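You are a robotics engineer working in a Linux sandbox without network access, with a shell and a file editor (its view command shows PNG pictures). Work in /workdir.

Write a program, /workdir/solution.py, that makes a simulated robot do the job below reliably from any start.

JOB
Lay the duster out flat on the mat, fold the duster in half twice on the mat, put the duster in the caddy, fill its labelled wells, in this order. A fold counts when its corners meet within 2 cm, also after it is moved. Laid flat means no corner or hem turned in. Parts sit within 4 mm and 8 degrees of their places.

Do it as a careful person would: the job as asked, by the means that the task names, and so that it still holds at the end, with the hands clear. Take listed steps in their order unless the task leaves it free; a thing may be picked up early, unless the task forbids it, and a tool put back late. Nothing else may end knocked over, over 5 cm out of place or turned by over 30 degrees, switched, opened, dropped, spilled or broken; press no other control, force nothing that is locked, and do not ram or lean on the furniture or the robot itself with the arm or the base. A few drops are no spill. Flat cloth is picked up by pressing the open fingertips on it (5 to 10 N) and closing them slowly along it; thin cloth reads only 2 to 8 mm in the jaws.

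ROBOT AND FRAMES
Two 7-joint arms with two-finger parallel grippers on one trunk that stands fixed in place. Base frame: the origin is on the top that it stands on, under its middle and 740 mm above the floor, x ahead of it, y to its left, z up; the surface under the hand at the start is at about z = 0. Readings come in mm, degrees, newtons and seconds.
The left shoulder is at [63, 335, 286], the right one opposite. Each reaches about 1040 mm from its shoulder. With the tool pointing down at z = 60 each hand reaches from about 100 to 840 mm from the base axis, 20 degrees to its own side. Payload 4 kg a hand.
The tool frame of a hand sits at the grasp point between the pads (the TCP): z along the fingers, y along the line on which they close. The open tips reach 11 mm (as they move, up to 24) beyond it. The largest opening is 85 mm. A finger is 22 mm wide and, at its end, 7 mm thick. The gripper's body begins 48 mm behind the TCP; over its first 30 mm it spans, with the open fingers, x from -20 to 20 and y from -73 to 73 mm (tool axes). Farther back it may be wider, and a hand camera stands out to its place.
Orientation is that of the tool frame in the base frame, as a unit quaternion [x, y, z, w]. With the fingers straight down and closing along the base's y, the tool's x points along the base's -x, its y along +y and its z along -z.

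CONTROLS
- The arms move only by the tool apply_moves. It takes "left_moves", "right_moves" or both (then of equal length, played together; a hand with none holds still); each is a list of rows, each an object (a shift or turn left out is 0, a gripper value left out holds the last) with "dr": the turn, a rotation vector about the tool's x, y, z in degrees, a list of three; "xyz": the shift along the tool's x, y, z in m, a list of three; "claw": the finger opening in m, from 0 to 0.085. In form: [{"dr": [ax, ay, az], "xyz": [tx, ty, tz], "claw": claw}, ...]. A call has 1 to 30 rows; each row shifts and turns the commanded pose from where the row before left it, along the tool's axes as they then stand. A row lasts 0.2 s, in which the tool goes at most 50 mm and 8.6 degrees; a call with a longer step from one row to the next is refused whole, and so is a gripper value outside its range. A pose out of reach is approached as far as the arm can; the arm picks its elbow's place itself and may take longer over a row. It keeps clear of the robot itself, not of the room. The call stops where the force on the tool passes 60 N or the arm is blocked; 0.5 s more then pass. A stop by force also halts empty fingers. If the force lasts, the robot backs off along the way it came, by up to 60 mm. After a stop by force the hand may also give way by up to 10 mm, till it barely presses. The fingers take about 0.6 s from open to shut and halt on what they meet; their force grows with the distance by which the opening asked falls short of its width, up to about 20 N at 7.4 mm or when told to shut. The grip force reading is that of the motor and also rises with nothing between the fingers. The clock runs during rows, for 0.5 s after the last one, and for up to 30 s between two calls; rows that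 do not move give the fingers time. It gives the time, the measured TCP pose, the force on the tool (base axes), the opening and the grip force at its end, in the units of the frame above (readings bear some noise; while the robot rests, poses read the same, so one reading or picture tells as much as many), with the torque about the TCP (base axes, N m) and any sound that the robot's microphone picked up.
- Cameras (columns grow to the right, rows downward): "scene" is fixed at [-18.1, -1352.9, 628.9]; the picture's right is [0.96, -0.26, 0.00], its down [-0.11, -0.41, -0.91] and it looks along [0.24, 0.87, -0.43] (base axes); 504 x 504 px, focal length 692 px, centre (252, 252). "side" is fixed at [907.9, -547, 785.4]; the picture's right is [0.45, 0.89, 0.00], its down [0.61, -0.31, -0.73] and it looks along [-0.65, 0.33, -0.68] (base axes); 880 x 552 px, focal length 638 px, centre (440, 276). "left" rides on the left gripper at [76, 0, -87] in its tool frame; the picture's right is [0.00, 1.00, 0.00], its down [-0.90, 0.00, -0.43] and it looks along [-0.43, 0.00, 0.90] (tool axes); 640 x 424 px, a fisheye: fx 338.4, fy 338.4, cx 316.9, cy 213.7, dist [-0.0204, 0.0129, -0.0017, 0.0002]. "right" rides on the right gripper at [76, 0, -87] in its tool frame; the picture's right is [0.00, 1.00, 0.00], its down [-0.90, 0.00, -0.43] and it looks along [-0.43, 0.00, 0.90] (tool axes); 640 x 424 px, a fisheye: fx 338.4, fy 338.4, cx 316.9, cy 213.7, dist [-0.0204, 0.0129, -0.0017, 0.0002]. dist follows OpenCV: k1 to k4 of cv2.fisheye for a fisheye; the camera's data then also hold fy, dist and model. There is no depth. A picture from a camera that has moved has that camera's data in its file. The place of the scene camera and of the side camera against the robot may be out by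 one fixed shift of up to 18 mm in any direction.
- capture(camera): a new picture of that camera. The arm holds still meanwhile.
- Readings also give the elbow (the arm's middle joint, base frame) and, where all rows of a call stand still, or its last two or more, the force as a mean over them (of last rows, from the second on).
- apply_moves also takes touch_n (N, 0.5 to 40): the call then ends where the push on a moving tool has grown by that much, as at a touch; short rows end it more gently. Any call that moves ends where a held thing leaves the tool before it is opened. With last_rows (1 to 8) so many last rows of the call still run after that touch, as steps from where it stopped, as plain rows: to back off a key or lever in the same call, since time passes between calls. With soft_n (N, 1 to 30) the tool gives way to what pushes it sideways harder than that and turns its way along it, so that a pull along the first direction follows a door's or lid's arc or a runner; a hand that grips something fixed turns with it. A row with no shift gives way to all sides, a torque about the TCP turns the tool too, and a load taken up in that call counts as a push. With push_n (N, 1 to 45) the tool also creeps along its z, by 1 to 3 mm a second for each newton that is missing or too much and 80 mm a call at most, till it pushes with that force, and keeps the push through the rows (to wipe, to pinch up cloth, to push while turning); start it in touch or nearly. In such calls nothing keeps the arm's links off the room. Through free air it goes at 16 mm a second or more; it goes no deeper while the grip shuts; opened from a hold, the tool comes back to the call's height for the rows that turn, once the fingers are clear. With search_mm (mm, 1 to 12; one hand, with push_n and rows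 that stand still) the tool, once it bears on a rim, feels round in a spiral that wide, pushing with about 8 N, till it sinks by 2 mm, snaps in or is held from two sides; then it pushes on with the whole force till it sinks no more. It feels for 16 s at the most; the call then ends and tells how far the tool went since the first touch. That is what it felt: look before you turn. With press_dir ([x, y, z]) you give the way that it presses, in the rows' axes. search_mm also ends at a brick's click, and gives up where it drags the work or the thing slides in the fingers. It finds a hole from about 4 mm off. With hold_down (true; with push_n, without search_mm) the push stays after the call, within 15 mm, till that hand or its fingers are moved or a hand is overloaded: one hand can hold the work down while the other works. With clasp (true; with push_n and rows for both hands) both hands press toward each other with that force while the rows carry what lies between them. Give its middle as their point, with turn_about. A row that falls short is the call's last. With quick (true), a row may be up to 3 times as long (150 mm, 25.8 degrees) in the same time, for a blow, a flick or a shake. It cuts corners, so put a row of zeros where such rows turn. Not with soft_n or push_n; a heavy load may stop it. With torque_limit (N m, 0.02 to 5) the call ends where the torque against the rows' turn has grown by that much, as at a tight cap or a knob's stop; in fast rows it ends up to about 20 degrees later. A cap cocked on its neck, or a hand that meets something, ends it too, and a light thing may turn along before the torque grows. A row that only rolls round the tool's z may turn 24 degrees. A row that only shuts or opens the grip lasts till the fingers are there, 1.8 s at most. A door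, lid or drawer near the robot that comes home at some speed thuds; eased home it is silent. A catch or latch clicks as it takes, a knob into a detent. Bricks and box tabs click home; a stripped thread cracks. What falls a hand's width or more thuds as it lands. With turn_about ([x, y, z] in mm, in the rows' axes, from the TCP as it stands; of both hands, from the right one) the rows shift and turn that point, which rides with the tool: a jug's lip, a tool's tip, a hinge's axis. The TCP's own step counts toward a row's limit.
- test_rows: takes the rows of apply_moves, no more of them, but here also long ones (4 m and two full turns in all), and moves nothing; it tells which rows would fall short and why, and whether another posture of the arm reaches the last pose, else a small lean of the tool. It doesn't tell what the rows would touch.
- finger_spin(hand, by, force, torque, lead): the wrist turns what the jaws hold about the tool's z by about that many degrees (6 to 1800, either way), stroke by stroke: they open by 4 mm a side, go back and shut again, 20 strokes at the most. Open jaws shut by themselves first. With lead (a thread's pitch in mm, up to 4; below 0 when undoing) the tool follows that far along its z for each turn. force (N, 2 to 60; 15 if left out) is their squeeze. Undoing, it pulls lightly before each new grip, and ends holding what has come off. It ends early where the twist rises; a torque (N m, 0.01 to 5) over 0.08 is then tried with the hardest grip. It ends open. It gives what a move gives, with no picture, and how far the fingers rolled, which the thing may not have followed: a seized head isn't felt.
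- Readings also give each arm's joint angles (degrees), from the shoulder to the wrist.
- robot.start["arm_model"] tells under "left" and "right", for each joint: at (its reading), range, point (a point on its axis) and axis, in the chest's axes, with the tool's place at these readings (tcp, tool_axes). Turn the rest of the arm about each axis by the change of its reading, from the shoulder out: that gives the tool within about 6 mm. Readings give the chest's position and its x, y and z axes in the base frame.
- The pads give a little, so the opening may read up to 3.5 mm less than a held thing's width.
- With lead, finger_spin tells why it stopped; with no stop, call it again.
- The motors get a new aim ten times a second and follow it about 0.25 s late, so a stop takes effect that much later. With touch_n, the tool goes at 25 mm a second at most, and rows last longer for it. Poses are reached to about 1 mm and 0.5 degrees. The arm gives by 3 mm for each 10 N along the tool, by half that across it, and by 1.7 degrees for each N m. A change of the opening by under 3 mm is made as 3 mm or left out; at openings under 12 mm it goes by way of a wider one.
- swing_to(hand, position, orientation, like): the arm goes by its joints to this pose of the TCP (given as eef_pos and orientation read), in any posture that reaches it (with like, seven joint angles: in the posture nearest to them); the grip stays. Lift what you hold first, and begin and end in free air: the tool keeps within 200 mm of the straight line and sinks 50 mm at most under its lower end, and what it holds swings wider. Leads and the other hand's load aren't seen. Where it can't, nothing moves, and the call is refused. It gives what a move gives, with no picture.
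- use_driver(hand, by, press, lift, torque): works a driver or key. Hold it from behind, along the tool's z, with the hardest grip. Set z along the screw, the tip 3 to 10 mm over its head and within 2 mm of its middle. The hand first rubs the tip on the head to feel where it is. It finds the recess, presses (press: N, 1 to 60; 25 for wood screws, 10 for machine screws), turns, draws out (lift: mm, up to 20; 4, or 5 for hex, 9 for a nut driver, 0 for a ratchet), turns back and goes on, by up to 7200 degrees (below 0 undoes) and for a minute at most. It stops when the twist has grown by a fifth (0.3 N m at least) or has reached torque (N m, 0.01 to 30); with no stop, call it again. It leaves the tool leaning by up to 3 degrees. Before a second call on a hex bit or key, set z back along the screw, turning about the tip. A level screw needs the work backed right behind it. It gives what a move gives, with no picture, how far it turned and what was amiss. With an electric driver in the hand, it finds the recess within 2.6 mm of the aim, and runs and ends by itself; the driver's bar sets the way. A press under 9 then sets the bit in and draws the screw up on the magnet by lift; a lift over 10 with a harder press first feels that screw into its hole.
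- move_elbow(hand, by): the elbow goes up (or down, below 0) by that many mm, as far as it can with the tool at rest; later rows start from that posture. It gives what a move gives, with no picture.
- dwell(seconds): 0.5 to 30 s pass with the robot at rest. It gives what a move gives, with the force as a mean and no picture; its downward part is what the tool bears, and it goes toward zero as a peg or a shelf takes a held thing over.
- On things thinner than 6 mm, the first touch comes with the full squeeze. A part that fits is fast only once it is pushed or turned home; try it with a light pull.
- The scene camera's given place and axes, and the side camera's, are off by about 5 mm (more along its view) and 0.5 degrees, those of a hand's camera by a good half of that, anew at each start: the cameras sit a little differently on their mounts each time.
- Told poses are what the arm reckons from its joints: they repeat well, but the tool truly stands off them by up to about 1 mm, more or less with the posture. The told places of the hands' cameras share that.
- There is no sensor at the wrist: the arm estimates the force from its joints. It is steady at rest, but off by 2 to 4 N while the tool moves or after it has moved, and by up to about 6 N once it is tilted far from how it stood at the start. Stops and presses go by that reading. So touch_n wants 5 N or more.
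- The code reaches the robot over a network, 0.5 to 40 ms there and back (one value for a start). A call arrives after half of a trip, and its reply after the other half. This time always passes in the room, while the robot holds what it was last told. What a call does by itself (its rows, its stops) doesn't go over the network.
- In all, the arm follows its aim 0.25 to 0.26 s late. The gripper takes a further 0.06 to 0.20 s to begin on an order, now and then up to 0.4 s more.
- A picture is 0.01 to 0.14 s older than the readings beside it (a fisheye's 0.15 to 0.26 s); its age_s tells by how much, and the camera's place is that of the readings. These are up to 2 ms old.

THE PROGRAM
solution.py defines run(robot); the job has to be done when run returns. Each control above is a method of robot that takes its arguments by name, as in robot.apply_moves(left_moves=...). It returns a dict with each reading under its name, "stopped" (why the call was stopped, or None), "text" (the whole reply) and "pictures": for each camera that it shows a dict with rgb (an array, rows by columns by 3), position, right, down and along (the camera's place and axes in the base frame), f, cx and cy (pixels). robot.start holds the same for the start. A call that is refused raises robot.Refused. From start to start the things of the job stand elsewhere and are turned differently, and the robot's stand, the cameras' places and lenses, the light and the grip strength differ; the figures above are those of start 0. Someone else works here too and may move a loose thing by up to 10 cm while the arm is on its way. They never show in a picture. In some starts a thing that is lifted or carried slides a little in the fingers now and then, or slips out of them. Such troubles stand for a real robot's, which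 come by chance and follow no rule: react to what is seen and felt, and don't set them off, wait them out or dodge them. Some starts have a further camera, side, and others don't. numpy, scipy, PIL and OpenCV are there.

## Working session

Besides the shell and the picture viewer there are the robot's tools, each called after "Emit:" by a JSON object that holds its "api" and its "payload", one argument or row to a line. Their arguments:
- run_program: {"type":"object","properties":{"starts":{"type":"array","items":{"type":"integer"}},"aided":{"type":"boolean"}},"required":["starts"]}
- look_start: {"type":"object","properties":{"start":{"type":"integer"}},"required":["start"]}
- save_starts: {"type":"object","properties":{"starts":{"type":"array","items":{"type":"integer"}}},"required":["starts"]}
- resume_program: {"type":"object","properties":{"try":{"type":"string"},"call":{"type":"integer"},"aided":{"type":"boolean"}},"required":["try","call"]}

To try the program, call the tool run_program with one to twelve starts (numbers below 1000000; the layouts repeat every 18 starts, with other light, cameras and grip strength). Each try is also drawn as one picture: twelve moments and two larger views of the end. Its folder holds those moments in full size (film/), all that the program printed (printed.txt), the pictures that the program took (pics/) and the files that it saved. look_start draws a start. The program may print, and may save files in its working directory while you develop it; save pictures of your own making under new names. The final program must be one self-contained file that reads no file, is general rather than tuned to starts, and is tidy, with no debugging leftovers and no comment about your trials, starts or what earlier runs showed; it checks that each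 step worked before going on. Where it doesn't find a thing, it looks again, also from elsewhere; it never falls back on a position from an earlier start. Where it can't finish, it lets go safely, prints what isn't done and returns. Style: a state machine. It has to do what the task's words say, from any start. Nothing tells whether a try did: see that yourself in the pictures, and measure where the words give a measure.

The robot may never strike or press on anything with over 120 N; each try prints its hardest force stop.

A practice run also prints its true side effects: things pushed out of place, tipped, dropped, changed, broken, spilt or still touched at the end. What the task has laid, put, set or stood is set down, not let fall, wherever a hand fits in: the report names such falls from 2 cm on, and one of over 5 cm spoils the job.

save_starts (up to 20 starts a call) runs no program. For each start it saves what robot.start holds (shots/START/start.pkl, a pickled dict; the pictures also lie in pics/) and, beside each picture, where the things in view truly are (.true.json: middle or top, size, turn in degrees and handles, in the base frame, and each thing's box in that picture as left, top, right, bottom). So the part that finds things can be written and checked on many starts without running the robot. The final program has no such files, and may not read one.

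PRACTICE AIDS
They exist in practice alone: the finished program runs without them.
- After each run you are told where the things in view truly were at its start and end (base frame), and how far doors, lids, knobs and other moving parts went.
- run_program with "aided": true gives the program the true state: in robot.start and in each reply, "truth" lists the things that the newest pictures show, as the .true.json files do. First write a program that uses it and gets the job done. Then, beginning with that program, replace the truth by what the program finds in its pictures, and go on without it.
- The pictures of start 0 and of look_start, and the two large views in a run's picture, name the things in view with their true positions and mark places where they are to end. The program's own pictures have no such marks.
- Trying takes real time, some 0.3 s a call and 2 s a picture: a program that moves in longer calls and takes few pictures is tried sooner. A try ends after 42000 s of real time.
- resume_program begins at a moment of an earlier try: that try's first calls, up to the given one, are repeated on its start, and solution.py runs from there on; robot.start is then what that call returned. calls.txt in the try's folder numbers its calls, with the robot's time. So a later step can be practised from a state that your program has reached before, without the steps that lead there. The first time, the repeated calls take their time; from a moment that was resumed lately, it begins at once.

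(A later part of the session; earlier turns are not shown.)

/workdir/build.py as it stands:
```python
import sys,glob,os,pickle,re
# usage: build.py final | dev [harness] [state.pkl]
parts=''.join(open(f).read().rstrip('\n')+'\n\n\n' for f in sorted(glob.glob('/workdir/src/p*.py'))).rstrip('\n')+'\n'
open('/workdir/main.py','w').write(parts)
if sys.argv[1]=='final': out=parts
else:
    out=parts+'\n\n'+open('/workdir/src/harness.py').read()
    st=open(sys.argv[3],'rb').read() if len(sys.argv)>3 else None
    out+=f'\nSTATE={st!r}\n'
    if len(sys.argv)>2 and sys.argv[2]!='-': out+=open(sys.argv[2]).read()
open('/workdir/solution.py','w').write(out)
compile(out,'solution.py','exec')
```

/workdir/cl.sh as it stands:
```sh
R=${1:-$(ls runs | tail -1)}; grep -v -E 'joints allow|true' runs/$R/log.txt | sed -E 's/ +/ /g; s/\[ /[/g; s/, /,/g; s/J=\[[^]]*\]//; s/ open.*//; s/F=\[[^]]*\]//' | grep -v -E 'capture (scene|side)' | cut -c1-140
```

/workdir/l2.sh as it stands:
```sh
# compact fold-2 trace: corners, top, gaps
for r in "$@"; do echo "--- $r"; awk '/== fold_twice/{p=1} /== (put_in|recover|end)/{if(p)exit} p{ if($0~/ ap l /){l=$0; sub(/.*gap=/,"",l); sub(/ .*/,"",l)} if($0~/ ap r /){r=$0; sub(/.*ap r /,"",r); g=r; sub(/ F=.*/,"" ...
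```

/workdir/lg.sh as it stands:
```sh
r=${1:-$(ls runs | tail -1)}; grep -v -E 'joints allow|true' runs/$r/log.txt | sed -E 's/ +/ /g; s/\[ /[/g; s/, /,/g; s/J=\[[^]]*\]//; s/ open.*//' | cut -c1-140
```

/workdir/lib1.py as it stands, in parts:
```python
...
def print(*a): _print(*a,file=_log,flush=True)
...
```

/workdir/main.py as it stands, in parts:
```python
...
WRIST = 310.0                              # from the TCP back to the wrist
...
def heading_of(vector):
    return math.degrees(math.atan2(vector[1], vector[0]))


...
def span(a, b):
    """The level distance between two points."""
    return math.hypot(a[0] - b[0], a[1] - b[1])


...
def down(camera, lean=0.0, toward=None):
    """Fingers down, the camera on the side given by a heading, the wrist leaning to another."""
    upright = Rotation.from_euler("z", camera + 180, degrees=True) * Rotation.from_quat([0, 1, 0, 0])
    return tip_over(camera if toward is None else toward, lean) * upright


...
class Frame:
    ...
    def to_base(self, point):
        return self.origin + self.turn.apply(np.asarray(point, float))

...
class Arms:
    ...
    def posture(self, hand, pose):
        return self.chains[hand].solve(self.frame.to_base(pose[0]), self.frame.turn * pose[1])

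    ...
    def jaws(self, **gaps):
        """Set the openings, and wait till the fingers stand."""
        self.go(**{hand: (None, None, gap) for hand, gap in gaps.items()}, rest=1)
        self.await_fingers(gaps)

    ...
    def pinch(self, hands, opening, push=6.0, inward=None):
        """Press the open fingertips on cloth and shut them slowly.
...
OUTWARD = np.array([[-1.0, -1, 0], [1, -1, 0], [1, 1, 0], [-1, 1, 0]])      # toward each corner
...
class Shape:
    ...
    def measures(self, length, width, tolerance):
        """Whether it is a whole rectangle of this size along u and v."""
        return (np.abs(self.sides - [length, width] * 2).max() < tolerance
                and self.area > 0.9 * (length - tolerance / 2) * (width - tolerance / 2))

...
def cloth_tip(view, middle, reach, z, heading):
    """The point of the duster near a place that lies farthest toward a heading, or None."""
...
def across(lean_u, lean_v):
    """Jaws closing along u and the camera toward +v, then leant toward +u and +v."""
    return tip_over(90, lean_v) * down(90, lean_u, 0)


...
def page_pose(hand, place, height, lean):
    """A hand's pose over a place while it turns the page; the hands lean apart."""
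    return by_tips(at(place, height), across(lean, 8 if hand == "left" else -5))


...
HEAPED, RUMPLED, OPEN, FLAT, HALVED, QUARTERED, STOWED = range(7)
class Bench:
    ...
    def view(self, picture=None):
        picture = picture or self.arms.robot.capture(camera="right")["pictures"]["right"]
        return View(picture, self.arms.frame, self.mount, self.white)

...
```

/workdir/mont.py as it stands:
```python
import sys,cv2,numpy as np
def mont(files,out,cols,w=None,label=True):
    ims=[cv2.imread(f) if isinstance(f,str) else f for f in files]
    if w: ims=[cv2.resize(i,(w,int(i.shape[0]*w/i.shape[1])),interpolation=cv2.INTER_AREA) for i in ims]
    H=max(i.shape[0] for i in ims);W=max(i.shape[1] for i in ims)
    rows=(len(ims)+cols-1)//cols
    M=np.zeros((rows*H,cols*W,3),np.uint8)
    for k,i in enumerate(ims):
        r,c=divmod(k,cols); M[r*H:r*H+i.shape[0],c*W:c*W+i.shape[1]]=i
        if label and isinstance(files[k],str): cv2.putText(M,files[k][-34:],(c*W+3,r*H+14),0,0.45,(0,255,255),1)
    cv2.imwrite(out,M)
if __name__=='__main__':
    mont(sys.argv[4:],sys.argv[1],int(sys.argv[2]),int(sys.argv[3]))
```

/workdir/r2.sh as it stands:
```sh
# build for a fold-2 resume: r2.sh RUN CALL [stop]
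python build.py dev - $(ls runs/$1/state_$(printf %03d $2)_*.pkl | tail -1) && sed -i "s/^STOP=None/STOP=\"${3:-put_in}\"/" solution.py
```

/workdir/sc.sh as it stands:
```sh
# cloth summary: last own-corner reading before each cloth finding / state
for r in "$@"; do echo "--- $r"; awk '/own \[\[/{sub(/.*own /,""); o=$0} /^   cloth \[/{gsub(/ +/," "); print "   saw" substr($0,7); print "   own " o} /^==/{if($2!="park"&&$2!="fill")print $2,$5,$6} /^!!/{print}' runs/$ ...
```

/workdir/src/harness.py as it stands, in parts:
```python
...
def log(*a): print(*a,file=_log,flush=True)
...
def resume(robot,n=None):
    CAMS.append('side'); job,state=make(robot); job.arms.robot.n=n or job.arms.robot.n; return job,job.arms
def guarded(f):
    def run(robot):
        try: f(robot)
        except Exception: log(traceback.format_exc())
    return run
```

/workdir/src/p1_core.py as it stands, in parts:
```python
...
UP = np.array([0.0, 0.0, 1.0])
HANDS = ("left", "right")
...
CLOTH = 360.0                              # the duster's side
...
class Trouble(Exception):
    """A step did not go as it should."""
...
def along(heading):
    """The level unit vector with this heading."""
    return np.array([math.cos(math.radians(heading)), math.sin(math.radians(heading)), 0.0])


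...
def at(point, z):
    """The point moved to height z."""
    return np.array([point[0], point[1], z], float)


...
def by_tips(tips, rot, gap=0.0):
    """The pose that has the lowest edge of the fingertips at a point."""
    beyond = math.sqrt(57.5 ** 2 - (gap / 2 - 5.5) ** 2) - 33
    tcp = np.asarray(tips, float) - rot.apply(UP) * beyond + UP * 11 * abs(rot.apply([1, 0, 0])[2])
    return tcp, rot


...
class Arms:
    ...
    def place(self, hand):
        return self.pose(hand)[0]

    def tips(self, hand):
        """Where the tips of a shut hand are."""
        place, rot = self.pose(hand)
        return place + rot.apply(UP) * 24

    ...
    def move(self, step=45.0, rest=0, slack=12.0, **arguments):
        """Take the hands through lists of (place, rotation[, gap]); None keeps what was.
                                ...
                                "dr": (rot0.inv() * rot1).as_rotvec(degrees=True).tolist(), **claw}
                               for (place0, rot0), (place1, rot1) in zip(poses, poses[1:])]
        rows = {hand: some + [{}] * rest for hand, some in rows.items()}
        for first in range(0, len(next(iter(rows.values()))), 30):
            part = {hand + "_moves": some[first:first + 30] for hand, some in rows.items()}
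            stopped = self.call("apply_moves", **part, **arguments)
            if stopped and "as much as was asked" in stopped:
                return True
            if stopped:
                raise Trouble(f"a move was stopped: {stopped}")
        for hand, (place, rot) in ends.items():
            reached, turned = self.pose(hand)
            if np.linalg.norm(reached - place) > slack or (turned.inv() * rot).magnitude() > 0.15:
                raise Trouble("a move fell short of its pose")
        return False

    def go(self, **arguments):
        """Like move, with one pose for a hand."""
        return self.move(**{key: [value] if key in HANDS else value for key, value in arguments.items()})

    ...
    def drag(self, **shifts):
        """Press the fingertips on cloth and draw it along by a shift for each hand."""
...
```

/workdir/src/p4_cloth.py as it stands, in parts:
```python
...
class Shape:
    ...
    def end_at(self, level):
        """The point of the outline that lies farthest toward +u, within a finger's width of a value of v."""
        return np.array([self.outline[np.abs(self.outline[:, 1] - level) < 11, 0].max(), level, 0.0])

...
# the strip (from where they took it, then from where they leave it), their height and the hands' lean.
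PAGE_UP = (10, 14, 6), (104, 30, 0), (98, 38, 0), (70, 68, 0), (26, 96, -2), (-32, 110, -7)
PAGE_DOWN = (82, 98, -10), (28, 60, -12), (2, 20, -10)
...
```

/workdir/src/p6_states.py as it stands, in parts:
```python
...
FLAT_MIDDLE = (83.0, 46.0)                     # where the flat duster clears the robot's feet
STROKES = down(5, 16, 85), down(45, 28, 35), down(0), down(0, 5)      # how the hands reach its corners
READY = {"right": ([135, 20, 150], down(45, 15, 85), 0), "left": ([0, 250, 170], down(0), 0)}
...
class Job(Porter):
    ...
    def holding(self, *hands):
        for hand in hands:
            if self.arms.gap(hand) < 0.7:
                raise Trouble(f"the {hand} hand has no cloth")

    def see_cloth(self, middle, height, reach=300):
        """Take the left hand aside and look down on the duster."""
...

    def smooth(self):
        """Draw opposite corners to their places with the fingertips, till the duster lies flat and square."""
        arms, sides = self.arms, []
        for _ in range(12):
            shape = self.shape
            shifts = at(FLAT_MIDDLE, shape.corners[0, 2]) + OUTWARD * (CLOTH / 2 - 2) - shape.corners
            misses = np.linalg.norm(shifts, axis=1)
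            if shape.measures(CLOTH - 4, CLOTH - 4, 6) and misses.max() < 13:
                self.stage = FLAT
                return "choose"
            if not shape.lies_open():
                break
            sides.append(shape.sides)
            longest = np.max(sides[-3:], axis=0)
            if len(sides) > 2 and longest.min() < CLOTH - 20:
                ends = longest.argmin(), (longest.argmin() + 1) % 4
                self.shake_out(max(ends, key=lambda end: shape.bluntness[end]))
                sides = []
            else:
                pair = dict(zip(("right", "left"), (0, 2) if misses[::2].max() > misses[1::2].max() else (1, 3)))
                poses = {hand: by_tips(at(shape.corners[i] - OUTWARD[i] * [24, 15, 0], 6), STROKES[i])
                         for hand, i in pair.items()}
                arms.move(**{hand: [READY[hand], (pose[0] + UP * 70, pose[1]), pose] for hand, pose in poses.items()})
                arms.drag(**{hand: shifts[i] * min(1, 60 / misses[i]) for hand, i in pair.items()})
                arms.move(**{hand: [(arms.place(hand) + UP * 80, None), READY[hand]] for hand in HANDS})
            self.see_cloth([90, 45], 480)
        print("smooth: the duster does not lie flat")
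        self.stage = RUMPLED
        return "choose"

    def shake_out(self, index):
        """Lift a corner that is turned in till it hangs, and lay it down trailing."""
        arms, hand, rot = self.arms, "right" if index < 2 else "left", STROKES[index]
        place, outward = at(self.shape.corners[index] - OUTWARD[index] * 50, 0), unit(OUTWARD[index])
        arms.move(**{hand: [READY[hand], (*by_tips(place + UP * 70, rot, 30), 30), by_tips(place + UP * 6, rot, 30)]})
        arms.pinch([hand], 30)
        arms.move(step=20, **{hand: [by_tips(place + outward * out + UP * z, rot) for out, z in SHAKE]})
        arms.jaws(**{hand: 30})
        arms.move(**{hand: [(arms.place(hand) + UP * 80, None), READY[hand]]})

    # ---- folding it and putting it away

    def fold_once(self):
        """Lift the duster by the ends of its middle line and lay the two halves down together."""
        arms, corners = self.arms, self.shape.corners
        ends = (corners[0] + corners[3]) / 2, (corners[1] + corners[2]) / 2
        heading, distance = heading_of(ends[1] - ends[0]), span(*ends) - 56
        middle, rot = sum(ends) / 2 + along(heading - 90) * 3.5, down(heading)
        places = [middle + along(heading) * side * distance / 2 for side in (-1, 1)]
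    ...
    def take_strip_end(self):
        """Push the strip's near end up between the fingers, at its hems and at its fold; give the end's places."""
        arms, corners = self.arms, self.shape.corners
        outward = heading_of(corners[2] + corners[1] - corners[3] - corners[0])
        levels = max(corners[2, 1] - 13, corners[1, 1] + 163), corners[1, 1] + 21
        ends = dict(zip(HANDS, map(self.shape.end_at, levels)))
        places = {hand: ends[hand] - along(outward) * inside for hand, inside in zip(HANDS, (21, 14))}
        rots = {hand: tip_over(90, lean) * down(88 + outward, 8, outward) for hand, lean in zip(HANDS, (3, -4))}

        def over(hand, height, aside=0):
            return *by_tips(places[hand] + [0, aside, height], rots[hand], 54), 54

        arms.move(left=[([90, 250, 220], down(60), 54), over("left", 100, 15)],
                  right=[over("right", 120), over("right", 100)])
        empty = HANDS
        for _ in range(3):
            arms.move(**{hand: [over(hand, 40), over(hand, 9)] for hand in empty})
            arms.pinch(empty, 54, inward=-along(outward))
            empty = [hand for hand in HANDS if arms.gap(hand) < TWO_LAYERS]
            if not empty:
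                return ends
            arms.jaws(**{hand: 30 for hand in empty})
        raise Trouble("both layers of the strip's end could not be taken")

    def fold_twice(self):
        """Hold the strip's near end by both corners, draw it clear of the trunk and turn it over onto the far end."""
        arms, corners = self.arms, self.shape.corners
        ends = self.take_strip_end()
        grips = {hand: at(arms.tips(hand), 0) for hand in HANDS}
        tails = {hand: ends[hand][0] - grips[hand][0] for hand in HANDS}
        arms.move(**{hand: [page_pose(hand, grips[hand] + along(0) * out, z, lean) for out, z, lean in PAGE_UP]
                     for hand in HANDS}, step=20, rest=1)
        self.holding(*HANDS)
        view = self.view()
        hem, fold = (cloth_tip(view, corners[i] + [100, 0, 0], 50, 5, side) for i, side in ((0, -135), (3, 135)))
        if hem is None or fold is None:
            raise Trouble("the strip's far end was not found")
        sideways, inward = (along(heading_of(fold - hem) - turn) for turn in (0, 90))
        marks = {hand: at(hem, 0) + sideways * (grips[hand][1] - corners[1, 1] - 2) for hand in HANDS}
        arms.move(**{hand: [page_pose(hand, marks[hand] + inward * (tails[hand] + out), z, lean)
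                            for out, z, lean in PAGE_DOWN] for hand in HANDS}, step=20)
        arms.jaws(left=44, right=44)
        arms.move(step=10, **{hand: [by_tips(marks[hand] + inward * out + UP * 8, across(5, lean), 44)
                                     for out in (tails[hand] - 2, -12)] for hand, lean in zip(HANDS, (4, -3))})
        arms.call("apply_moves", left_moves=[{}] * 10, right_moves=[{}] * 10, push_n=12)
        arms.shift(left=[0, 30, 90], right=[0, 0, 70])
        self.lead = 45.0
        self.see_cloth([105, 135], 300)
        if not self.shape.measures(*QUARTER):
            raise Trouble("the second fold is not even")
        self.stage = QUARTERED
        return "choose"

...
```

```bash
cd /workdir && sh sc.sh $(ls runs | tail -1) | cut -c1-150
```

```text
--- 126_start1
smooth 81 rt=0
   saw [[-81,-143],[270,-131],[281,166],[-65,201]] sides [351.2 297. 347.4 345. ] b [14.9 29.7 14.9 15.6]
   own [[-84,-145,3],[248,-107,1],[280,167,3],[-69,202,4]] D 479/479
   saw [[-89,-134],[268,-99],[265,221],[-65,209]] sides [358.9 320.3 330.4 343.4] b [14.1 24.8 14.1 15.5]
   own [[-93,-134,3],[242,-81,2],[265,223,1],[-69,211,3]] D 505/505
   saw [[-86,-133],[270,-87],[266,221],[-62,209]] sides [359.3 308.1 328.9 342.4] b [15.5 33.9 15.5 15.5]
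   own [[-93,-134,3],[235,-71,3],[266,222,1],[-69,211,3]] D 505/505
   saw [[-82,-147],[277,-123],[281,167],[-65,199]] sides [359.4 290.5 347.7 346.4] b [17. 27.6 17. 17. ]
   own [[-86,-149,3],[245,-101,1],[281,168,1],[-70,200,3]] D 485/485
   saw [[-84,-137],[268,-88],[263,230],[-68,200]] sides [354.7 318.5 331.4 338.2] b [15.6 31.9 16.4 15.6]
   own [[-88,-138,3],[238,-71,2],[261,227,9],[-71,202,3]] D 505/505
   saw [[-13,-177],[310,16],[318,155],[-35,176]] sides [376. 138.8 353.7 354.2] b [14.2 26.2 17. 14.2]
   own [[-16,-177,3],[232,-24,3],[320,156,1],[-38,178,4]] D 473/473
lay_anew 116 rt=211
   saw [[-110,-46],[184,-1],[293,205],[-48,302]] sides [296.7 233.7 355.4 353.6] b [15.8 23. 17.2 16.4]
   own [[-112,-49,3],[185,0,3],[293,204,1],[-52,303,2]] D 478/478
lay_anew 122 rt=242
   saw [[-101,-13],[170,34],[283,237],[-59,335]] sides [274.7 232.2 355.8 350.1] b [15.2 23. 15.8 11.4]
   own [[-105,-8,29],[172,35,3],[284,235,1],[-59,342,2]] D 458/459
lay_anew 127 rt=263
   saw [[-123,26],[163,43],[282,243],[-61,338]] sides [286.5 232.6 355.7 317.4] b [27.5 25.2 15.8 14.4]
   own [[-106,10,29],[165,44,3],[283,242,1],[-58,358,2]] D 453/454
lay_anew 132 rt=281
!! TROUBLE the left hand has no cloth
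recover 137 rt=363
end  
```

```bash
cd /workdir && sh cl.sh 126_start1 | sed -n 14,32p; ls runs/126_start1/pics | grep png | head -8; python - <<'E'
import cv2,glob
from mont import mont
fs=sorted(glob.glob('runs/126_start1/pics/*right.png'))[:6]
ims=[cv2.imread(f)[20:400,120:560] for f in fs]
mont(ims,'a.png',3,None)
E
```

```text
 cloth [[-81,-143],[270,-131],[281,166],[-65,201]] sides [351.2 297. 347.4 345. ] area 0.878 blunt [14.9 29.7 14.9 15.6]
#87 t=166.7 ap l [254.7 149.2 27.8]  gap=0.0  
#87 t=166.7 ap r [-58.2 -123.1 29. ]  gap=0.0  
#88 t=170.0 ap l [235.7 205.4 27.5]  gap=0.0  
#88 t=170.0 ap r [-71.6 -112.6 27.7]  gap=0.0  
 own [[-98,-134,4],[243,-83,2],[264,223,3],[-69,210,3]] D 509/509
#89 t=172.4 ap l [-1.6 248.2 168.2]  gap=0.0  
#89 t=172.4 ap r [133.1 17.7 149.6]  gap=0.0  
 own [[-93,-134,3],[242,-81,2],[265,223,1],[-69,211,3]] D 505/505
#90 t=174.5 ap l [-71. 268.4 300.2]  gap=85.1  
#90 t=174.5 ap r [85.8 -12.2 378.2]  gap=85.1  
#91 capture right own [[-93,-134,3],[242,-81,2],[265,223,1],[-69,211,3]] D 505/505
 cloth [[-89,-134],[268,-99],[265,221],[-65,209]] sides [358.9 320.3 330.4 343.4] area 0.874 blunt [14.1 24.8 14.1 15.5]
#92 t=177.7 ap r [225.8 -46.2 32. ]  gap=30.0  
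#93 t=185.6 ap r [225.9 -45.6 29.8]  gap=0.0  
 own [[-93,-134,3],[234,-69,3],[266,222,1],[-69,211,3]] D 505/505
#94 t=189.5 ap r [189. -9.8 35.5]  gap=0.0  
 own [[-93,-134,3],[235,-71,3],[266,222,1],[-69,211,3]] D 505/505
#95 t=190.9 ap r [189. -10. 35.5]  gap=30.0  
110_right.png
116_right.png
124_right.png
130_right.png
138_right.png
146_right.png
152_right.png
158_right.png
```

View /workdir/a.png

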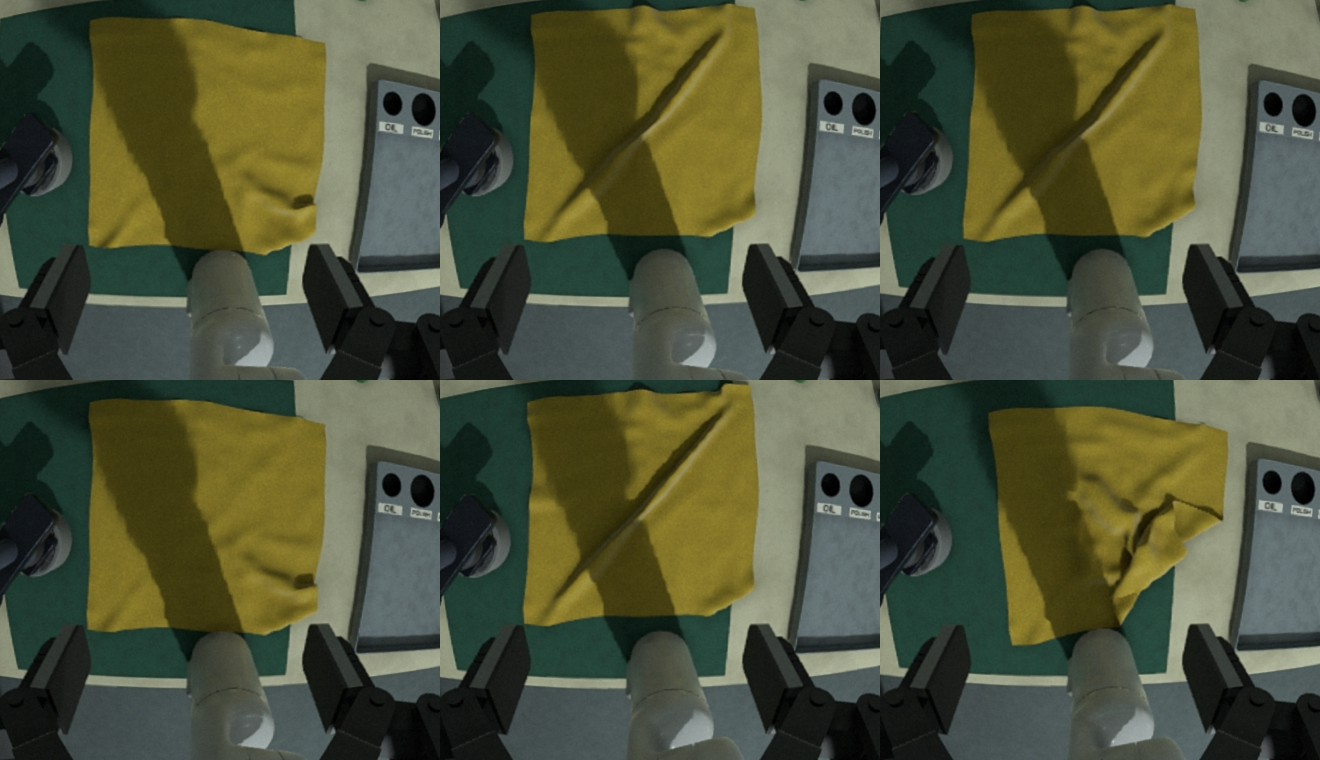

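```bash
cd /workdir && python - <<'E'
p='src/p6_states.py'; s=open(p).read()
a=s.index('    def smooth(self):'); b=s.index('    # ---- folding it')
s=s[:a]+'''    def smooth(self):
        """Draw opposite corners to their places with the fingertips, till the duster lies flat and square."""
        sides, patience = [], 3
        for _ in range(14):
            shape = self.shape
            shifts = at(FLAT_MIDDLE, shape.corners[0, 2]) + OUTWARD * (CLOTH / 2 - 2) - shape.corners
            misses = np.linalg.norm(shifts, axis=1)
            if shape.measures(CLOTH - 4, CLOTH - 4, 6) and misses.max() < 13:
                self.stage = FLAT
                return "choose"
            if not shape.measures(CLOTH, CLOTH, 120):
                break
            sides.append(shape.sides)
            longest = np.max(sides[-3:], axis=0)
            if len(sides) >= patience and longest.min() < CLOTH - 20:
                blunt = max((longest.argmin(), (longest.argmin() + 1) % 4), key=lambda end: shape.bluntness[end])
                self.stroke({blunt: ([55, 55, 0], -OUTWARD[blunt] * 70)})
                sides, patience = [], 5
            else:
                pair = (0, 2) if misses[::2].max() > misses[1::2].max() else (1, 3)
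                self.stroke({i: ([24, 15, 0], shifts[i] * min(1, 60 / misses[i])) for i in pair})
            self.see_cloth([90, 45], 480)
        print("smooth: the duster does not lie flat")
        self.stage = RUMPLED
        return "choose"

    def stroke(self, strokes):
        """Draw the duster along by some corners, each given with how far inside it to press, and the shift.

        Drawn outward, a corner pulls the cloth flat; drawn inward, it rolls out what is turned under.
        """
        arms, ways, shifts = self.arms, {}, {}
        for i, (inside, shift) in strokes.items():
            hand = "right" if i < 2 else "left"
            pose = by_tips(at(self.shape.corners[i] - OUTWARD[i] * inside, 6), STROKES[i])
            ways[hand], shifts[hand] = [READY[hand], (pose[0] + UP * 70, pose[1]), pose], shift
        arms.move(**ways)
        arms.drag(**shifts)
        arms.move(**{hand: [(arms.place(hand) + UP * 80, None), READY[hand]] for hand in ways})

'''+s[b:]
import re
s=re.sub(r'SHAKE = .*\n','',s)
s=s.replace("inward * out + UP * 8, across(5, lean), 44)","inward * out + UP * 13, across(5, lean), 44)")
open(p,'w').write(s)
p='src/p1_core.py'; s=open(p).read()
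s=s.replace('''            if stopped:
                raise Trouble(f"a move was stopped: {stopped}")''','''            if stopped and "left the tool" in stopped and min(map(self.gap, ways)) > 20:
                return self.go(step=step, rest=rest, slack=slack, **ends, **arguments)
            if stopped:
                raise Trouble(f"a move was stopped: {stopped}")''')
open(p,'w').write(s)
open('x15.py','w').write('''
def _x(robot):
    job,arms=resume(robot)
    job.take_strip_end()
    for c in ('left','right','side'):
        try: arms.robot.capture(camera=c)
        except Exception as e: log(e)
    v=job.view()
    cloth_tip(v,np.array([-100.,45,0]),50,5,-135); cloth_tip(v,np.array([-93.,223,0]),50,8,135)
    for k in range(2):
        arms.move(**{hand: [page_pose(hand, at(arms.tips(hand),0) + along(0) * 52, 14+16*k, 3-3*k)] for hand in HANDS}, step=20, rest=1)
        v=job.view()
        cloth_tip(v,np.array([-50.+50*k,35,0]),50,5,-135); cloth_tip(v,np.array([-50.+50*k,213,0]),50,8,135)
run=guarded(_x)
''')
E
python build.py dev x15.py runs/099_start9/state_107_fold_twice.pkl
```

```text
(no output)
```

Emit:
{"api": "resume_program", "payload": {
  "try": "099_start9",
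  "call": 107,
  "aided": true
}}

```text
start 9: the program ran to its end; ended at 234 s after 11 calls; force stops 0; side effects: duster is still touched; picture: runs/127_start9/film.png
truly, at the start (base frame, mm): duster middle [409.0, -511.0, 17.0], its own corners [[263.0, -524.0, 12.0], [407.0, -664.0, 5.0], [523.0, -552.0, 5.0], [393.0, -367.0, 5.0]], 35% lying open; mat top [110.0, -103.0, 2.0], turned 45.0 degrees; caddy top [407.0, -510.0, 4.0], turned 45.0 degrees; caddy middle [434.0, -483.0, 13.0], turned -45.0 degrees; tool oil dropper middle [206.0, -420.0, 54.0], turned -105.0 degrees; polish tin middle [362.0, -257.0, 23.0], turned 96.0 degrees; grease stick middle [258.0, -356.0, 40.0], turned -135.0 degrees; round brush middle [316.0, -374.0, 53.0], turned -57.0 degrees; short thirty-two socket middle [524.0, -744.0, 19.0], turned 151.0 degrees; deep twenty-four socket middle [584.0, -682.0, 33.0], turned -57.0 degrees; spark plug socket middle [641.0, -624.0, 32.0], turned -66.0 degrees; tall socket extension middle [638.0, -740.0, 63.0], turned -75.0 degrees; deep eighteen socket middle [576.0, -797.0, 33.0], turned 165.0 degrees; deep twenty-seven socket middle [698.0, -679.0, 33.0], turned -60.0 degrees; drive adaptor middle [705.0, -565.0, 20.0], turned -58.0 degrees; short twenty-four socket middle [756.0, -619.0, 19.0], turned 175.0 degrees
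truly, at the end (base frame, mm): duster middle [324.0, -142.0, 9.0], its own corners [[126.0, -89.0, 4.0], [377.0, -305.0, 33.0], [382.0, -299.0, 30.0], [137.0, -81.0, 3.0]], 49% lying open; mat top [110.0, -103.0, 2.0], turned 45.0 degrees; caddy top [407.0, -510.0, 4.0], turned 44.0 degrees; caddy middle [434.0, -483.0, 13.0], turned -46.0 degrees; tool oil dropper middle [596.0, -142.0, 54.0], turned -149.0 degrees; polish tin middle [716.0, -329.0, 23.0], turned 96.0 degrees; grease stick middle [647.0, -195.0, 40.0], turned 135.0 degrees; round brush middle [698.0, -245.0, 53.0], turned -57.0 degrees; spark plug socket middle [641.0, -624.0, 32.0], turned -66.0 degrees; deep twenty-four socket middle [584.0, -682.0, 33.0], turned -57.0 degrees
```

```bash
cd /workdir && R=$(ls runs | tail -1); sh lg.sh $R | grep -v capture | tail -22; python mont.py a.png 3 440 runs/$R/pics/*.png;  sh r2.sh 094_start1 81 fold_once
```

```text
#108 t=225.5 ap l [253.6 231.9 122. ] F=[0.2 1.3 -0.7] gap=54.4  
#108 t=225.5 ap r [255.1 68.8 119.3] F=[-0.2 1.3 0.3] gap=54.4  
 own [[-101,45,5],[260,45,2],[268,53,1],[-93,53,3]] D 369/369
#109 t=227.4 ap l [253.1 213.7 27.9] F=[0.6 0.7 1.6] gap=54.4  
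#109 t=227.4 ap r [255.3 68.7 30.4] F=[0.6 2.1 -0.3] gap=54.4  
 own [[-101,45,5],[260,45,2],[268,53,1],[-93,53,3]] D 369/369
#110 t=230.7 ap l [231.7 213.1 26.6] F=[11.2 -0.1 3.6] gap=6.4  
#110 t=230.7 ap r [228.5 68.9 27.6] F=[2.3 1.2 6.8] gap=7.2  
 own [[-101,45,5],[229,47,6],[228,54,3],[-93,52,3]] D 330/330
 cloth_tip None
 cloth_tip None
#115 t=232.2 ap l [275.8 215.6 33.3] F=[0.4 -0.3 -1. ] gap=6.0  
#115 t=232.2 ap r [277.6 68.4 37.3] F=[-1.2 2.8 0.1] gap=7.2  
 own [[-54,22,4],[280,47,15],[279,54,12],[-53,35,3]] D 335/336
 cloth_tip None
 cloth_tip None
#117 t=233.6 ap l [325.8 215.5 55.7] F=[-0.8 -0.5 0.6] gap=6.0  
#117 t=233.6 ap r [328.4 68.2 55. ] F=[-1.2 2.9 -0.1] gap=7.2  
 own [[1,21,4],[332,46,33],[331,54,30],[4,35,3]] D 331/332
 cloth_tip None
 cloth_tip None
```

View /workdir/a.png

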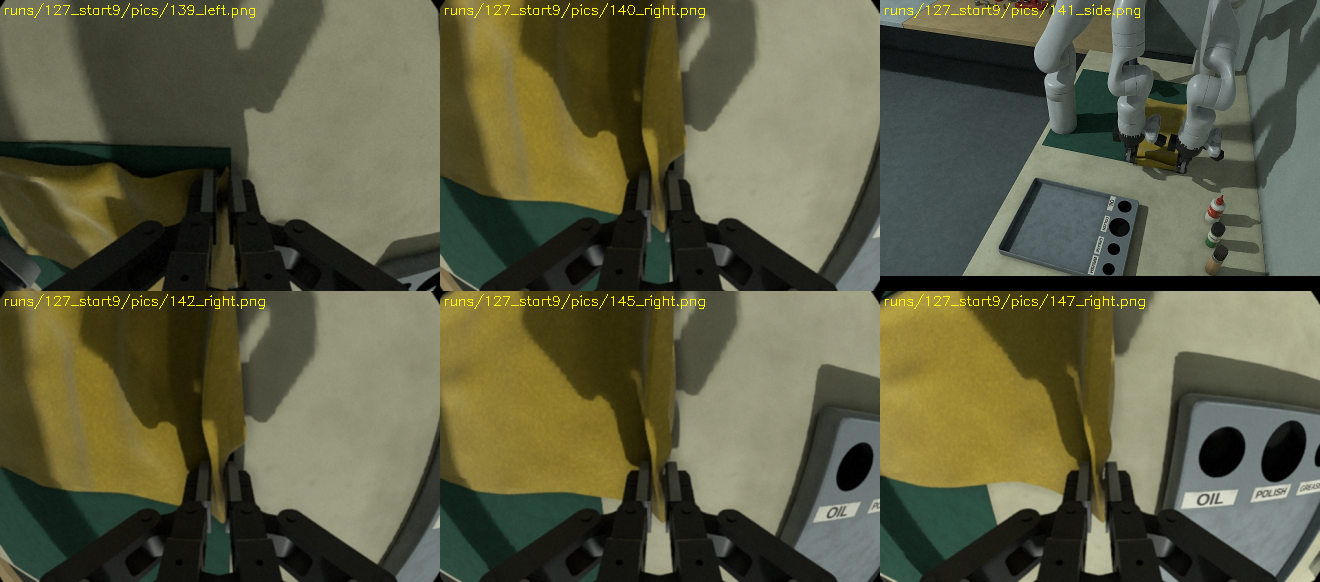

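Emit:
{"api": "resume_program", "payload": {
  "try": "094_start1",
  "call": 81,
  "aided": true
}}

```text
start 1: the program ran to its end; ended at 363 s after 92 calls; force stops 0; side effects: duster is still touched; picture: runs/128_start1/film.png
truly, at the start (base frame, mm): duster middle [382.0, -490.0, 17.0], its own corners [[236.0, -496.0, 12.0], [374.0, -643.0, 5.0], [495.0, -536.0, 5.0], [372.0, -345.0, 5.0]], 35% lying open; mat top [110.0, -103.0, 2.0], turned 45.0 degrees; caddy top [380.0, -489.0, 4.0], turned 42.0 degrees; caddy middle [409.0, -463.0, 13.0], turned -48.0 degrees; tool oil dropper middle [330.0, -268.0, 54.0], turned 175.0 degrees; polish tin middle [479.0, -222.0, 23.0], turned -167.0 degrees; grease stick middle [225.0, -404.0, 40.0], turned 19.0 degrees; round brush middle [272.0, -333.0, 53.0], turned -34.0 degrees; spark plug socket middle [641.0, -623.0, 32.0], turned -66.0 degrees; deep twenty-four socket middle [585.0, -682.0, 33.0], turned -57.0 degrees; drive adaptor middle [705.0, -565.0, 20.0], turned -58.0 degrees; short thirty-two socket middle [524.0, -744.0, 19.0], turned 151.0 degrees; tall socket extension middle [639.0, -740.0, 63.0], turned -75.0 degrees; deep twenty-seven socket middle [699.0, -679.0, 33.0], turned -60.0 degrees; short twenty-four socket middle [756.0, -619.0, 19.0], turned 175.0 degrees; deep eighteen socket middle [576.0, -797.0, 33.0], turned 165.0 degrees
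truly, at the end (base frame, mm): duster middle [274.0, -40.0, 3.0], its own corners [[42.0, 21.0, 22.0], [240.0, -230.0, 3.0], [506.0, -102.0, 1.0], [313.0, 198.0, 1.0]], 94% lying open; mat top [110.0, -103.0, 2.0], turned 45.0 degrees; caddy top [380.0, -489.0, 4.0], turned 42.0 degrees; caddy middle [409.0, -463.0, 13.0], turned -48.0 degrees; tool oil dropper middle [662.0, -214.0, 54.0], turned 160.0 degrees; polish tin middle [671.0, -304.0, 23.0], turned -166.0 degrees; grease stick middle [542.0, -165.0, 40.0], turned -71.0 degrees; round brush middle [611.0, -164.0, 53.0], turned -48.0 degrees
smooth: the duster does not lie flat
lay_anew: the right hand has no cloth
The job is done.
```

```bash
cd /workdir && sh sc.sh $(ls runs | tail -1) | cut -c1-150 | head -24
```

```text
--- 128_start1
smooth 81 rt=0
   saw [[-81,-143],[270,-131],[281,166],[-65,201]] sides [351.2 297. 347.4 345. ] b [14.9 29.7 14.9 15.6]
   own [[-84,-145,3],[248,-107,1],[280,167,3],[-69,202,4]] D 479/479
   saw [[-89,-133],[270,-102],[265,221],[-65,209]] sides [360.8 323.1 330.5 343.4] b [14.1 19.8 15.6 15.6]
   own [[-93,-134,3],[245,-86,1],[267,223,1],[-69,211,3]] D 506/506
   saw [[-88,-134],[193,-71],[270,215],[-64,209]] sides [288.3 296.3 334.2 344.1] b [14.9 43.2 14.9 14.9]
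   own [[-91,-135,3],[216,-10,5],[270,218,1],[-69,211,3]] D 505/505
   saw [[-60,-135],[290,-64],[256,240],[-90,210]] sides [357.4 306. 346.9 346.8] b [17. 51.1 15.6 15.6]
   own [[-64,-136,3],[245,-54,2],[257,243,1],[-95,211,3]] D 496/496
   saw [[-80,-127],[262,-92],[260,227],[-92,224]] sides [343.8 319. 352.4 351.3] b [15.6 31.8 14.1 15.6]
   own [[-84,-127,3],[235,-72,3],[261,230,1],[-96,226,4]] D 496/496
   saw [[-94,-129],[257,-123],[269,192],[-77,214]] sides [351.3 315. 346.8 343.4] b [16.3 28.3 13.5 15.6]
   own [[-98,-132,3],[233,-103,3],[269,193,1],[-83,214,3]] D 490/490
   saw [[-92,-133],[261,-95],[259,223],[-80,214]] sides [355.1 318.3 339.1 346.8] b [14.1 29. 15.6 15.6]
   own [[-95,-134,3],[233,-77,3],[260,224,1],[-84,216,3]] D 504/504
   saw [[-91,-132],[186,-57],[261,220],[-80,214]] sides [287.3 286.7 341.2 346.9] b [15.6 32.6 14.1 15.6]
   own [[-94,-135,4],[180,6,3],[261,221,1],[-84,216,3]] D 503/503
   saw [[-76,-134],[274,-55],[255,234],[-95,217]] sides [358.7 289.7 350. 351.6] b [13.5 65.1 14.9 16.3]
   own [[-81,-134,3],[232,-45,3],[255,236,1],[-100,220,4]] D 500/500
   saw [[-79,-143],[277,-107],[283,190],[-69,206]] sides [357.8 296.6 352.6 350. ] b [14.1 46.7 17. 17. ]
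   own [[-82,-146,3],[238,-92,2],[283,191,1],[-74,206,3]] D 496/496
   saw [[-89,-133],[264,-88],[264,231],[-63,208]] sides [355.7 318.4 328. 342. ] b [14.9 31.9 15.6 16.3]
   own [[-93,-133,6],[234,-70,3],[263,228,5],[-68,209,3]] D 507/507
```

```bash
cd /workdir && python - <<'E'
p='src/p6_states.py'; s=open(p).read()
a=s.index('        ends = self.take_strip_end()'); b=s.index('        arms.jaws(left=44, right=44)')
s=s[:a]+'''        self.take_strip_end()
        grips = {hand: at(arms.tips(hand), 0) + along(0) * slack for hand, slack in zip(HANDS, (14, 0))}
        arms.move(**{hand: [page_pose(hand, grips[hand] + along(0) * out, z, lean) for out, z, lean in PAGE_UP]
                     for hand in HANDS}, step=20, rest=1)
        self.holding(*HANDS)
        view = self.view()
        fold, hem = (cloth_tip(view, corners[i] + along(0) * DRAW, 50, z, side) for i, z, side in ((3, 10, 135), (0, 5, -135)))
        if hem is None or fold is None:
            raise Trouble("the strip's far end was not found")
        sideways, inward = (along(heading_of(fold - hem) - turn) for turn in (0, 90))
        marks = {hand: at(hem, 0) + sideways * (grips[hand][1] - corners[1, 1] - 2) for hand in HANDS}
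        tails = {hand: np.clip(CLOTH - span(grips[hand] + along(0) * DRAW, marks[hand]), 12, 45) for hand in HANDS}
        log("   tails", tails)
        arms.move(**{hand: [page_pose(hand, marks[hand] + inward * (tails[hand] + out), z, lean)
                            for out, z, lean in PAGE_DOWN] for hand in HANDS}, step=20)
'''+s[b:]
s=s.replace("; give the end's places.\"\"\"",".\"\"\"")
s=s.replace('''        ends = dict(zip(HANDS, map(self.shape.end_at, levels)))
        places = {hand: ends[hand] - along(outward) * inside for hand, inside in zip(HANDS, (21, 14))}
''','''        places = {hand: self.shape.end_at(level) - along(outward) * inside
                  for hand, level, inside in zip(HANDS, levels, (21, 14))}
''').replace("                return ends\n","                return\n")
open(p,'w').write(s)
p='src/p4_cloth.py'; s=open(p).read()
s=s.replace("PAGE_UP = (10, 14, 6), (104, 30, 0),","DRAW = 100\nPAGE_UP = (6, 14, 6), (DRAW, 28, 0),").replace("(98, 38, 0), (70, 68, 0), (26, 96, -2), (-32, 110, -7)","(94, 38, 0), (66, 68, 0), (22, 96, -2), (-36, 110, -7)")
open(p,'w').write(s)
open('x16.py','w').write('''
def _x(robot):
    job,arms=resume(robot)
    i=1 if job.shape.bluntness[1]>job.shape.bluntness[2] else 2
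    job.stroke({i: ([60, 60, 0], -OUTWARD[i] * 70)})
    job.see_cloth([90, 45], 480)
run=guarded(_x)
''')
E
sh r2.sh 099_start9 107
```

```text
(no output)
```

Emit:
{"api": "resume_program", "payload": {
  "try": "099_start9",
  "call": 107,
  "aided": true
}}

```text
start 9: the program ran to its end; ended at 250 s after 14 calls; force stops 0; side effects: none; picture: runs/129_start9/film.png
truly, at the start (base frame, mm): duster middle [409.0, -511.0, 17.0], its own corners [[263.0, -524.0, 12.0], [407.0, -664.0, 5.0], [523.0, -552.0, 5.0], [393.0, -367.0, 5.0]], 35% lying open; mat top [110.0, -103.0, 2.0], turned 45.0 degrees; caddy top [407.0, -510.0, 4.0], turned 45.0 degrees; caddy middle [434.0, -483.0, 13.0], turned -45.0 degrees; tool oil dropper middle [206.0, -420.0, 54.0], turned -105.0 degrees; polish tin middle [362.0, -257.0, 23.0], turned 96.0 degrees; grease stick middle [258.0, -356.0, 40.0], turned -135.0 degrees; round brush middle [316.0, -374.0, 53.0], turned -57.0 degrees; short thirty-two socket middle [524.0, -744.0, 19.0], turned 151.0 degrees; deep twenty-four socket middle [584.0, -682.0, 33.0], turned -57.0 degrees; spark plug socket middle [641.0, -624.0, 32.0], turned -66.0 degrees; tall socket extension middle [638.0, -740.0, 63.0], turned -75.0 degrees; deep eighteen socket middle [576.0, -797.0, 33.0], turned 165.0 degrees; deep twenty-seven socket middle [698.0, -679.0, 33.0], turned -60.0 degrees; drive adaptor middle [705.0, -565.0, 20.0], turned -58.0 degrees; short twenty-four socket middle [756.0, -619.0, 19.0], turned 175.0 degrees
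truly, at the end (base frame, mm): duster middle [242.0, -52.0, 7.0], its own corners [[123.0, -65.0, 3.0], [117.0, -67.0, 20.0], [135.0, -76.0, 23.0], [137.0, -65.0, 3.0]], 29% lying open; mat top [110.0, -103.0, 2.0], turned 45.0 degrees; caddy top [407.0, -510.0, 4.0], turned 44.0 degrees; caddy middle [434.0, -483.0, 13.0], turned -46.0 degrees; tool oil dropper middle [596.0, -142.0, 54.0], turned -149.0 degrees; polish tin middle [716.0, -329.0, 23.0], turned 96.0 degrees; grease stick middle [647.0, -195.0, 40.0], turned 135.0 degrees; round brush middle [698.0, -245.0, 53.0], turned -57.0 degrees
The job is done.
```

```bash
cd /workdir && R=$(ls runs | tail -1); sh l2.sh $R | cut -c1-150; grep tails runs/$R/log.txt; cp $(ls runs/$R/pics/*right.png | tail -1) b1.png; python build.py dev x16.py runs/094_start1/state_081_smooth.pkl
```

```text
--- 129_start9
 [[-101,45,5],[260,45,2],[268,53,1],[-93,53,3]] D 369/369 top 18.0 L54.4 R54.4 [254.6 68.5 119.6]
 [[-101,45,5],[260,45,2],[268,53,1],[-93,53,3]] D 369/369 top 17.0 L54.4 R54.4 [255.3 69.5 30. ]
 [[-99,42,5],[235,50,7],[235,57,2],[-92,51,3]] D 335/335 top 20.0 L6.8 R3.6 [236.6 71. 28. ]
 [[-8,42,4],[191,48,113],[192,54,108],[-1,51,3]] D 200/227 top 123.0 L6.4 R3.2 [188.4 68.9 134. ]
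 cloth_tip [3.9 216.4 10. ]
 cloth_tip [-4.2 42.8 5. ]
 [[-19,45,8],[20,40,24],[21,47,18],[-8,52,3]] D 40/42 top 37.0 L6.0 R3.2 [15.6 60.4 43.7]
 [[-19,45,4],[10,48,44],[20,48,30],[-8,52,3]] D 39/50 top 44.0 L44.0 R43.6 [15.6 60.2 43.8]
 [[-18,37,3],[-21,33,20],[-1,37,23],[-7,47,3]] D 20/26 top 37.0 L44.0 R43.6 [-14.3 63.9 35.7]
 [[-18,37,5],[-18,35,23],[1,40,21],[-8,47,3]] D 20/25 top 26.0 L45.6 R44.4 [-14.4 64.5 28.7]
 [[-18,36,3],[-21,30,20],[-1,37,23],[-8,46,3]] D 20/26 top 23.0 L44.0 R43.6 [-15.1 64.3 95.9]
 cloth [[-25,26],[166,51],[134,235],[-54,201]] sides [192.6 187.3 190.9 177.4] area 0.269 blunt [11.4 14.2 15.8 13.6]
   tails {'left': np.float64(18.60998549840997), 'right': np.float64(21.786874691707567)}
```

Emit:
{"api": "resume_program", "payload": {
  "try": "094_start1",
  "call": 81,
  "aided": true
}}

```text
start 1: the program ran to its end; ended at 164 s after 5 calls; force stops 0; side effects: none; picture: runs/130_start1/film.png
truly, at the start (base frame, mm): duster middle [382.0, -490.0, 17.0], its own corners [[236.0, -496.0, 12.0], [374.0, -643.0, 5.0], [495.0, -536.0, 5.0], [372.0, -345.0, 5.0]], 35% lying open; mat top [110.0, -103.0, 2.0], turned 45.0 degrees; caddy top [380.0, -489.0, 4.0], turned 42.0 degrees; caddy middle [409.0, -463.0, 13.0], turned -48.0 degrees; tool oil dropper middle [330.0, -268.0, 54.0], turned 175.0 degrees; polish tin middle [479.0, -222.0, 23.0], turned -167.0 degrees; grease stick middle [225.0, -404.0, 40.0], turned 19.0 degrees; round brush middle [272.0, -333.0, 53.0], turned -34.0 degrees; spark plug socket middle [641.0, -623.0, 32.0], turned -66.0 degrees; deep twenty-four socket middle [585.0, -682.0, 33.0], turned -57.0 degrees; drive adaptor middle [705.0, -565.0, 20.0], turned -58.0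 degrees; short thirty-two socket middle [524.0, -744.0, 19.0], turned 151.0 degrees; tall socket extension middle [639.0, -740.0, 63.0], turned -75.0 degrees; deep twenty-seven socket middle [699.0, -679.0, 33.0], turned -60.0 degrees; short twenty-four socket middle [756.0, -619.0, 19.0], turned 175.0 degrees; deep eighteen socket middle [576.0, -797.0, 33.0], turned 165.0 degrees
truly, at the end (base frame, mm): duster middle [215.0, -93.0, 14.0], its own corners [[-31.0, -119.0, 3.0], [201.0, -197.0, 3.0], [447.0, -148.0, 1.0], [215.0, 119.0, 5.0]], 71% lying open; mat top [110.0, -103.0, 2.0], turned 45.0 degrees; caddy top [380.0, -489.0, 4.0], turned 42.0 degrees; caddy middle [409.0, -463.0, 13.0], turned -48.0 degrees; tool oil dropper middle [662.0, -214.0, 54.0], turned 160.0 degrees; polish tin middle [671.0, -304.0, 23.0], turned -166.0 degrees; grease stick middle [542.0, -165.0, 40.0], turned -71.0 degrees; round brush middle [611.0, -164.0, 53.0], turned -48.0 degrees
```

```bash
cd /workdir && R=$(ls runs | tail -1); sh cl.sh $R | cut -c1-150 | head -24; python mont.py a.png 3 440 b1.png $(ls runs/094_start1/pics/*right.png | awk -F/ '$4+0>95 && $4+0<106' | tail -1) runs/$R/pics/*right.png
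```

```text
#82 t=155.7 ap r [195.4 -22.8 32.1]  gap=0.0  
 own [[-94,-110,3],[226,-63,3],[270,229,1],[-81,230,4]] D 497/497
#83 t=160.4 ap r [123.2 46.8 29.6]  gap=0.0  
 own [[-95,-109,3],[207,-46,3],[272,219,1],[-83,231,5]] D 492/492
#84 t=161.9 ap r [133.1 17.5 148.9]  gap=0.0  
 own [[-88,-111,3],[131,-2,3],[270,206,1],[-83,231,5]] D 479/479
#85 t=164.0 ap l [-71.5 268.1 300.4]  gap=85.1  
#85 t=164.0 ap r [88.1 -12.4 378.4]  gap=85.1  
#86 capture right own [[-88,-111,3],[131,-2,3],[270,206,1],[-83,231,5]] D 479/479
 cloth [[-84,-111],[109,-52],[269,205],[-77,229]] sides [202. 302.4 347. 339.9] area 0.657 blunt [14.1 33.9 19.8 14.1]
```

View /workdir/a.png

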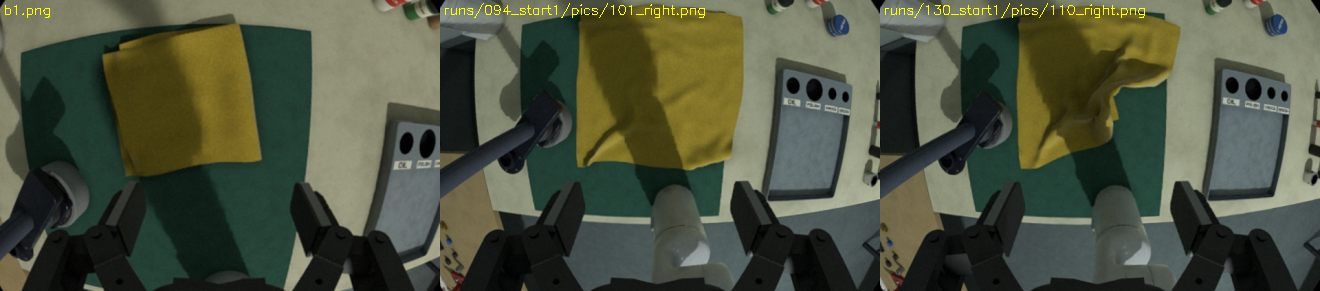

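```bash
cd /workdir && cp -r src keep/src_129 && cat > x17.py <<'E'
P=dict(op=48,lean=8,out=7,yaw=0)
def _x(robot):
    job,arms=resume(robot)
    c=job.shape.corners
    hem,fold=at((c[0]+c[1])/2,0),at((c[2]+c[3])/2,0)
    hem[0]+=2; fold[0]-=2
    o=job.shape.outline; near=o[np.abs(o[:,0]-hem[0])<11]; hem[1]=near[:,1].min(); fold[1]=near[:,1].max()
    log('   hem',hem,'fold',fold)
    op=P['op']
    rots={'right':down(P['yaw'],P['lean'],-90),'left':down(90,4,90)}
    pl={'right':hem+[0,op/2-P['out'],0],'left':fold+[0,-17,0]}
    ops={'right':op,'left':36}
    def over(h,z): return (*by_tips(pl[h]+UP*z,rots[h],ops[h]),ops[h])
    for h in HANDS: log('   reach',h,arms.posture(h,over(h,9)[:2]),np.linalg.norm(arms.frame.to_base(over(h,9)[0]-rots[h].apply(UP)*WRIST)-arms.chains[h].points[1]))
    log(arms.chains['right'].limits.tolist())
    arms.move(right=[over('right',140),over('right',60),over('right',9)])
    arms.pinch(['right'],op,inward=along(90))
    arms.move(left=[([60,260,220],down(60),36),over('left',100),over('left',10)])
    arms.pinch(['left'],36)
    g={h:at(arms.tips(h),0) for h in HANDS}
    def line(*pts): return {h:[by_tips(np.array([u,g[h][1],z],float),{'right':down(0,4,-90),'left':rots['left']}[h]) for u,z in pts] for h in HANDS}
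    arms.move(step=25,rest=4,**line((85,100),(85,195)))
    arms.robot.capture(camera='side')
    arms.move(step=20,**line((5,195),(10,170),(50,150),(80,120),(140,65),(198,14)))
    arms.robot.capture(camera='side')
    arms.jaws(left=36,right=36)
    arms.shift(left=UP*90+[0,10,0],right=UP*90)
    job.see_cloth([105,135],300)
run=guarded(_x)
E
python build.py dev x17.py runs/099_start9/state_107_fold_twice.pkl
```

```text
(no output)
```

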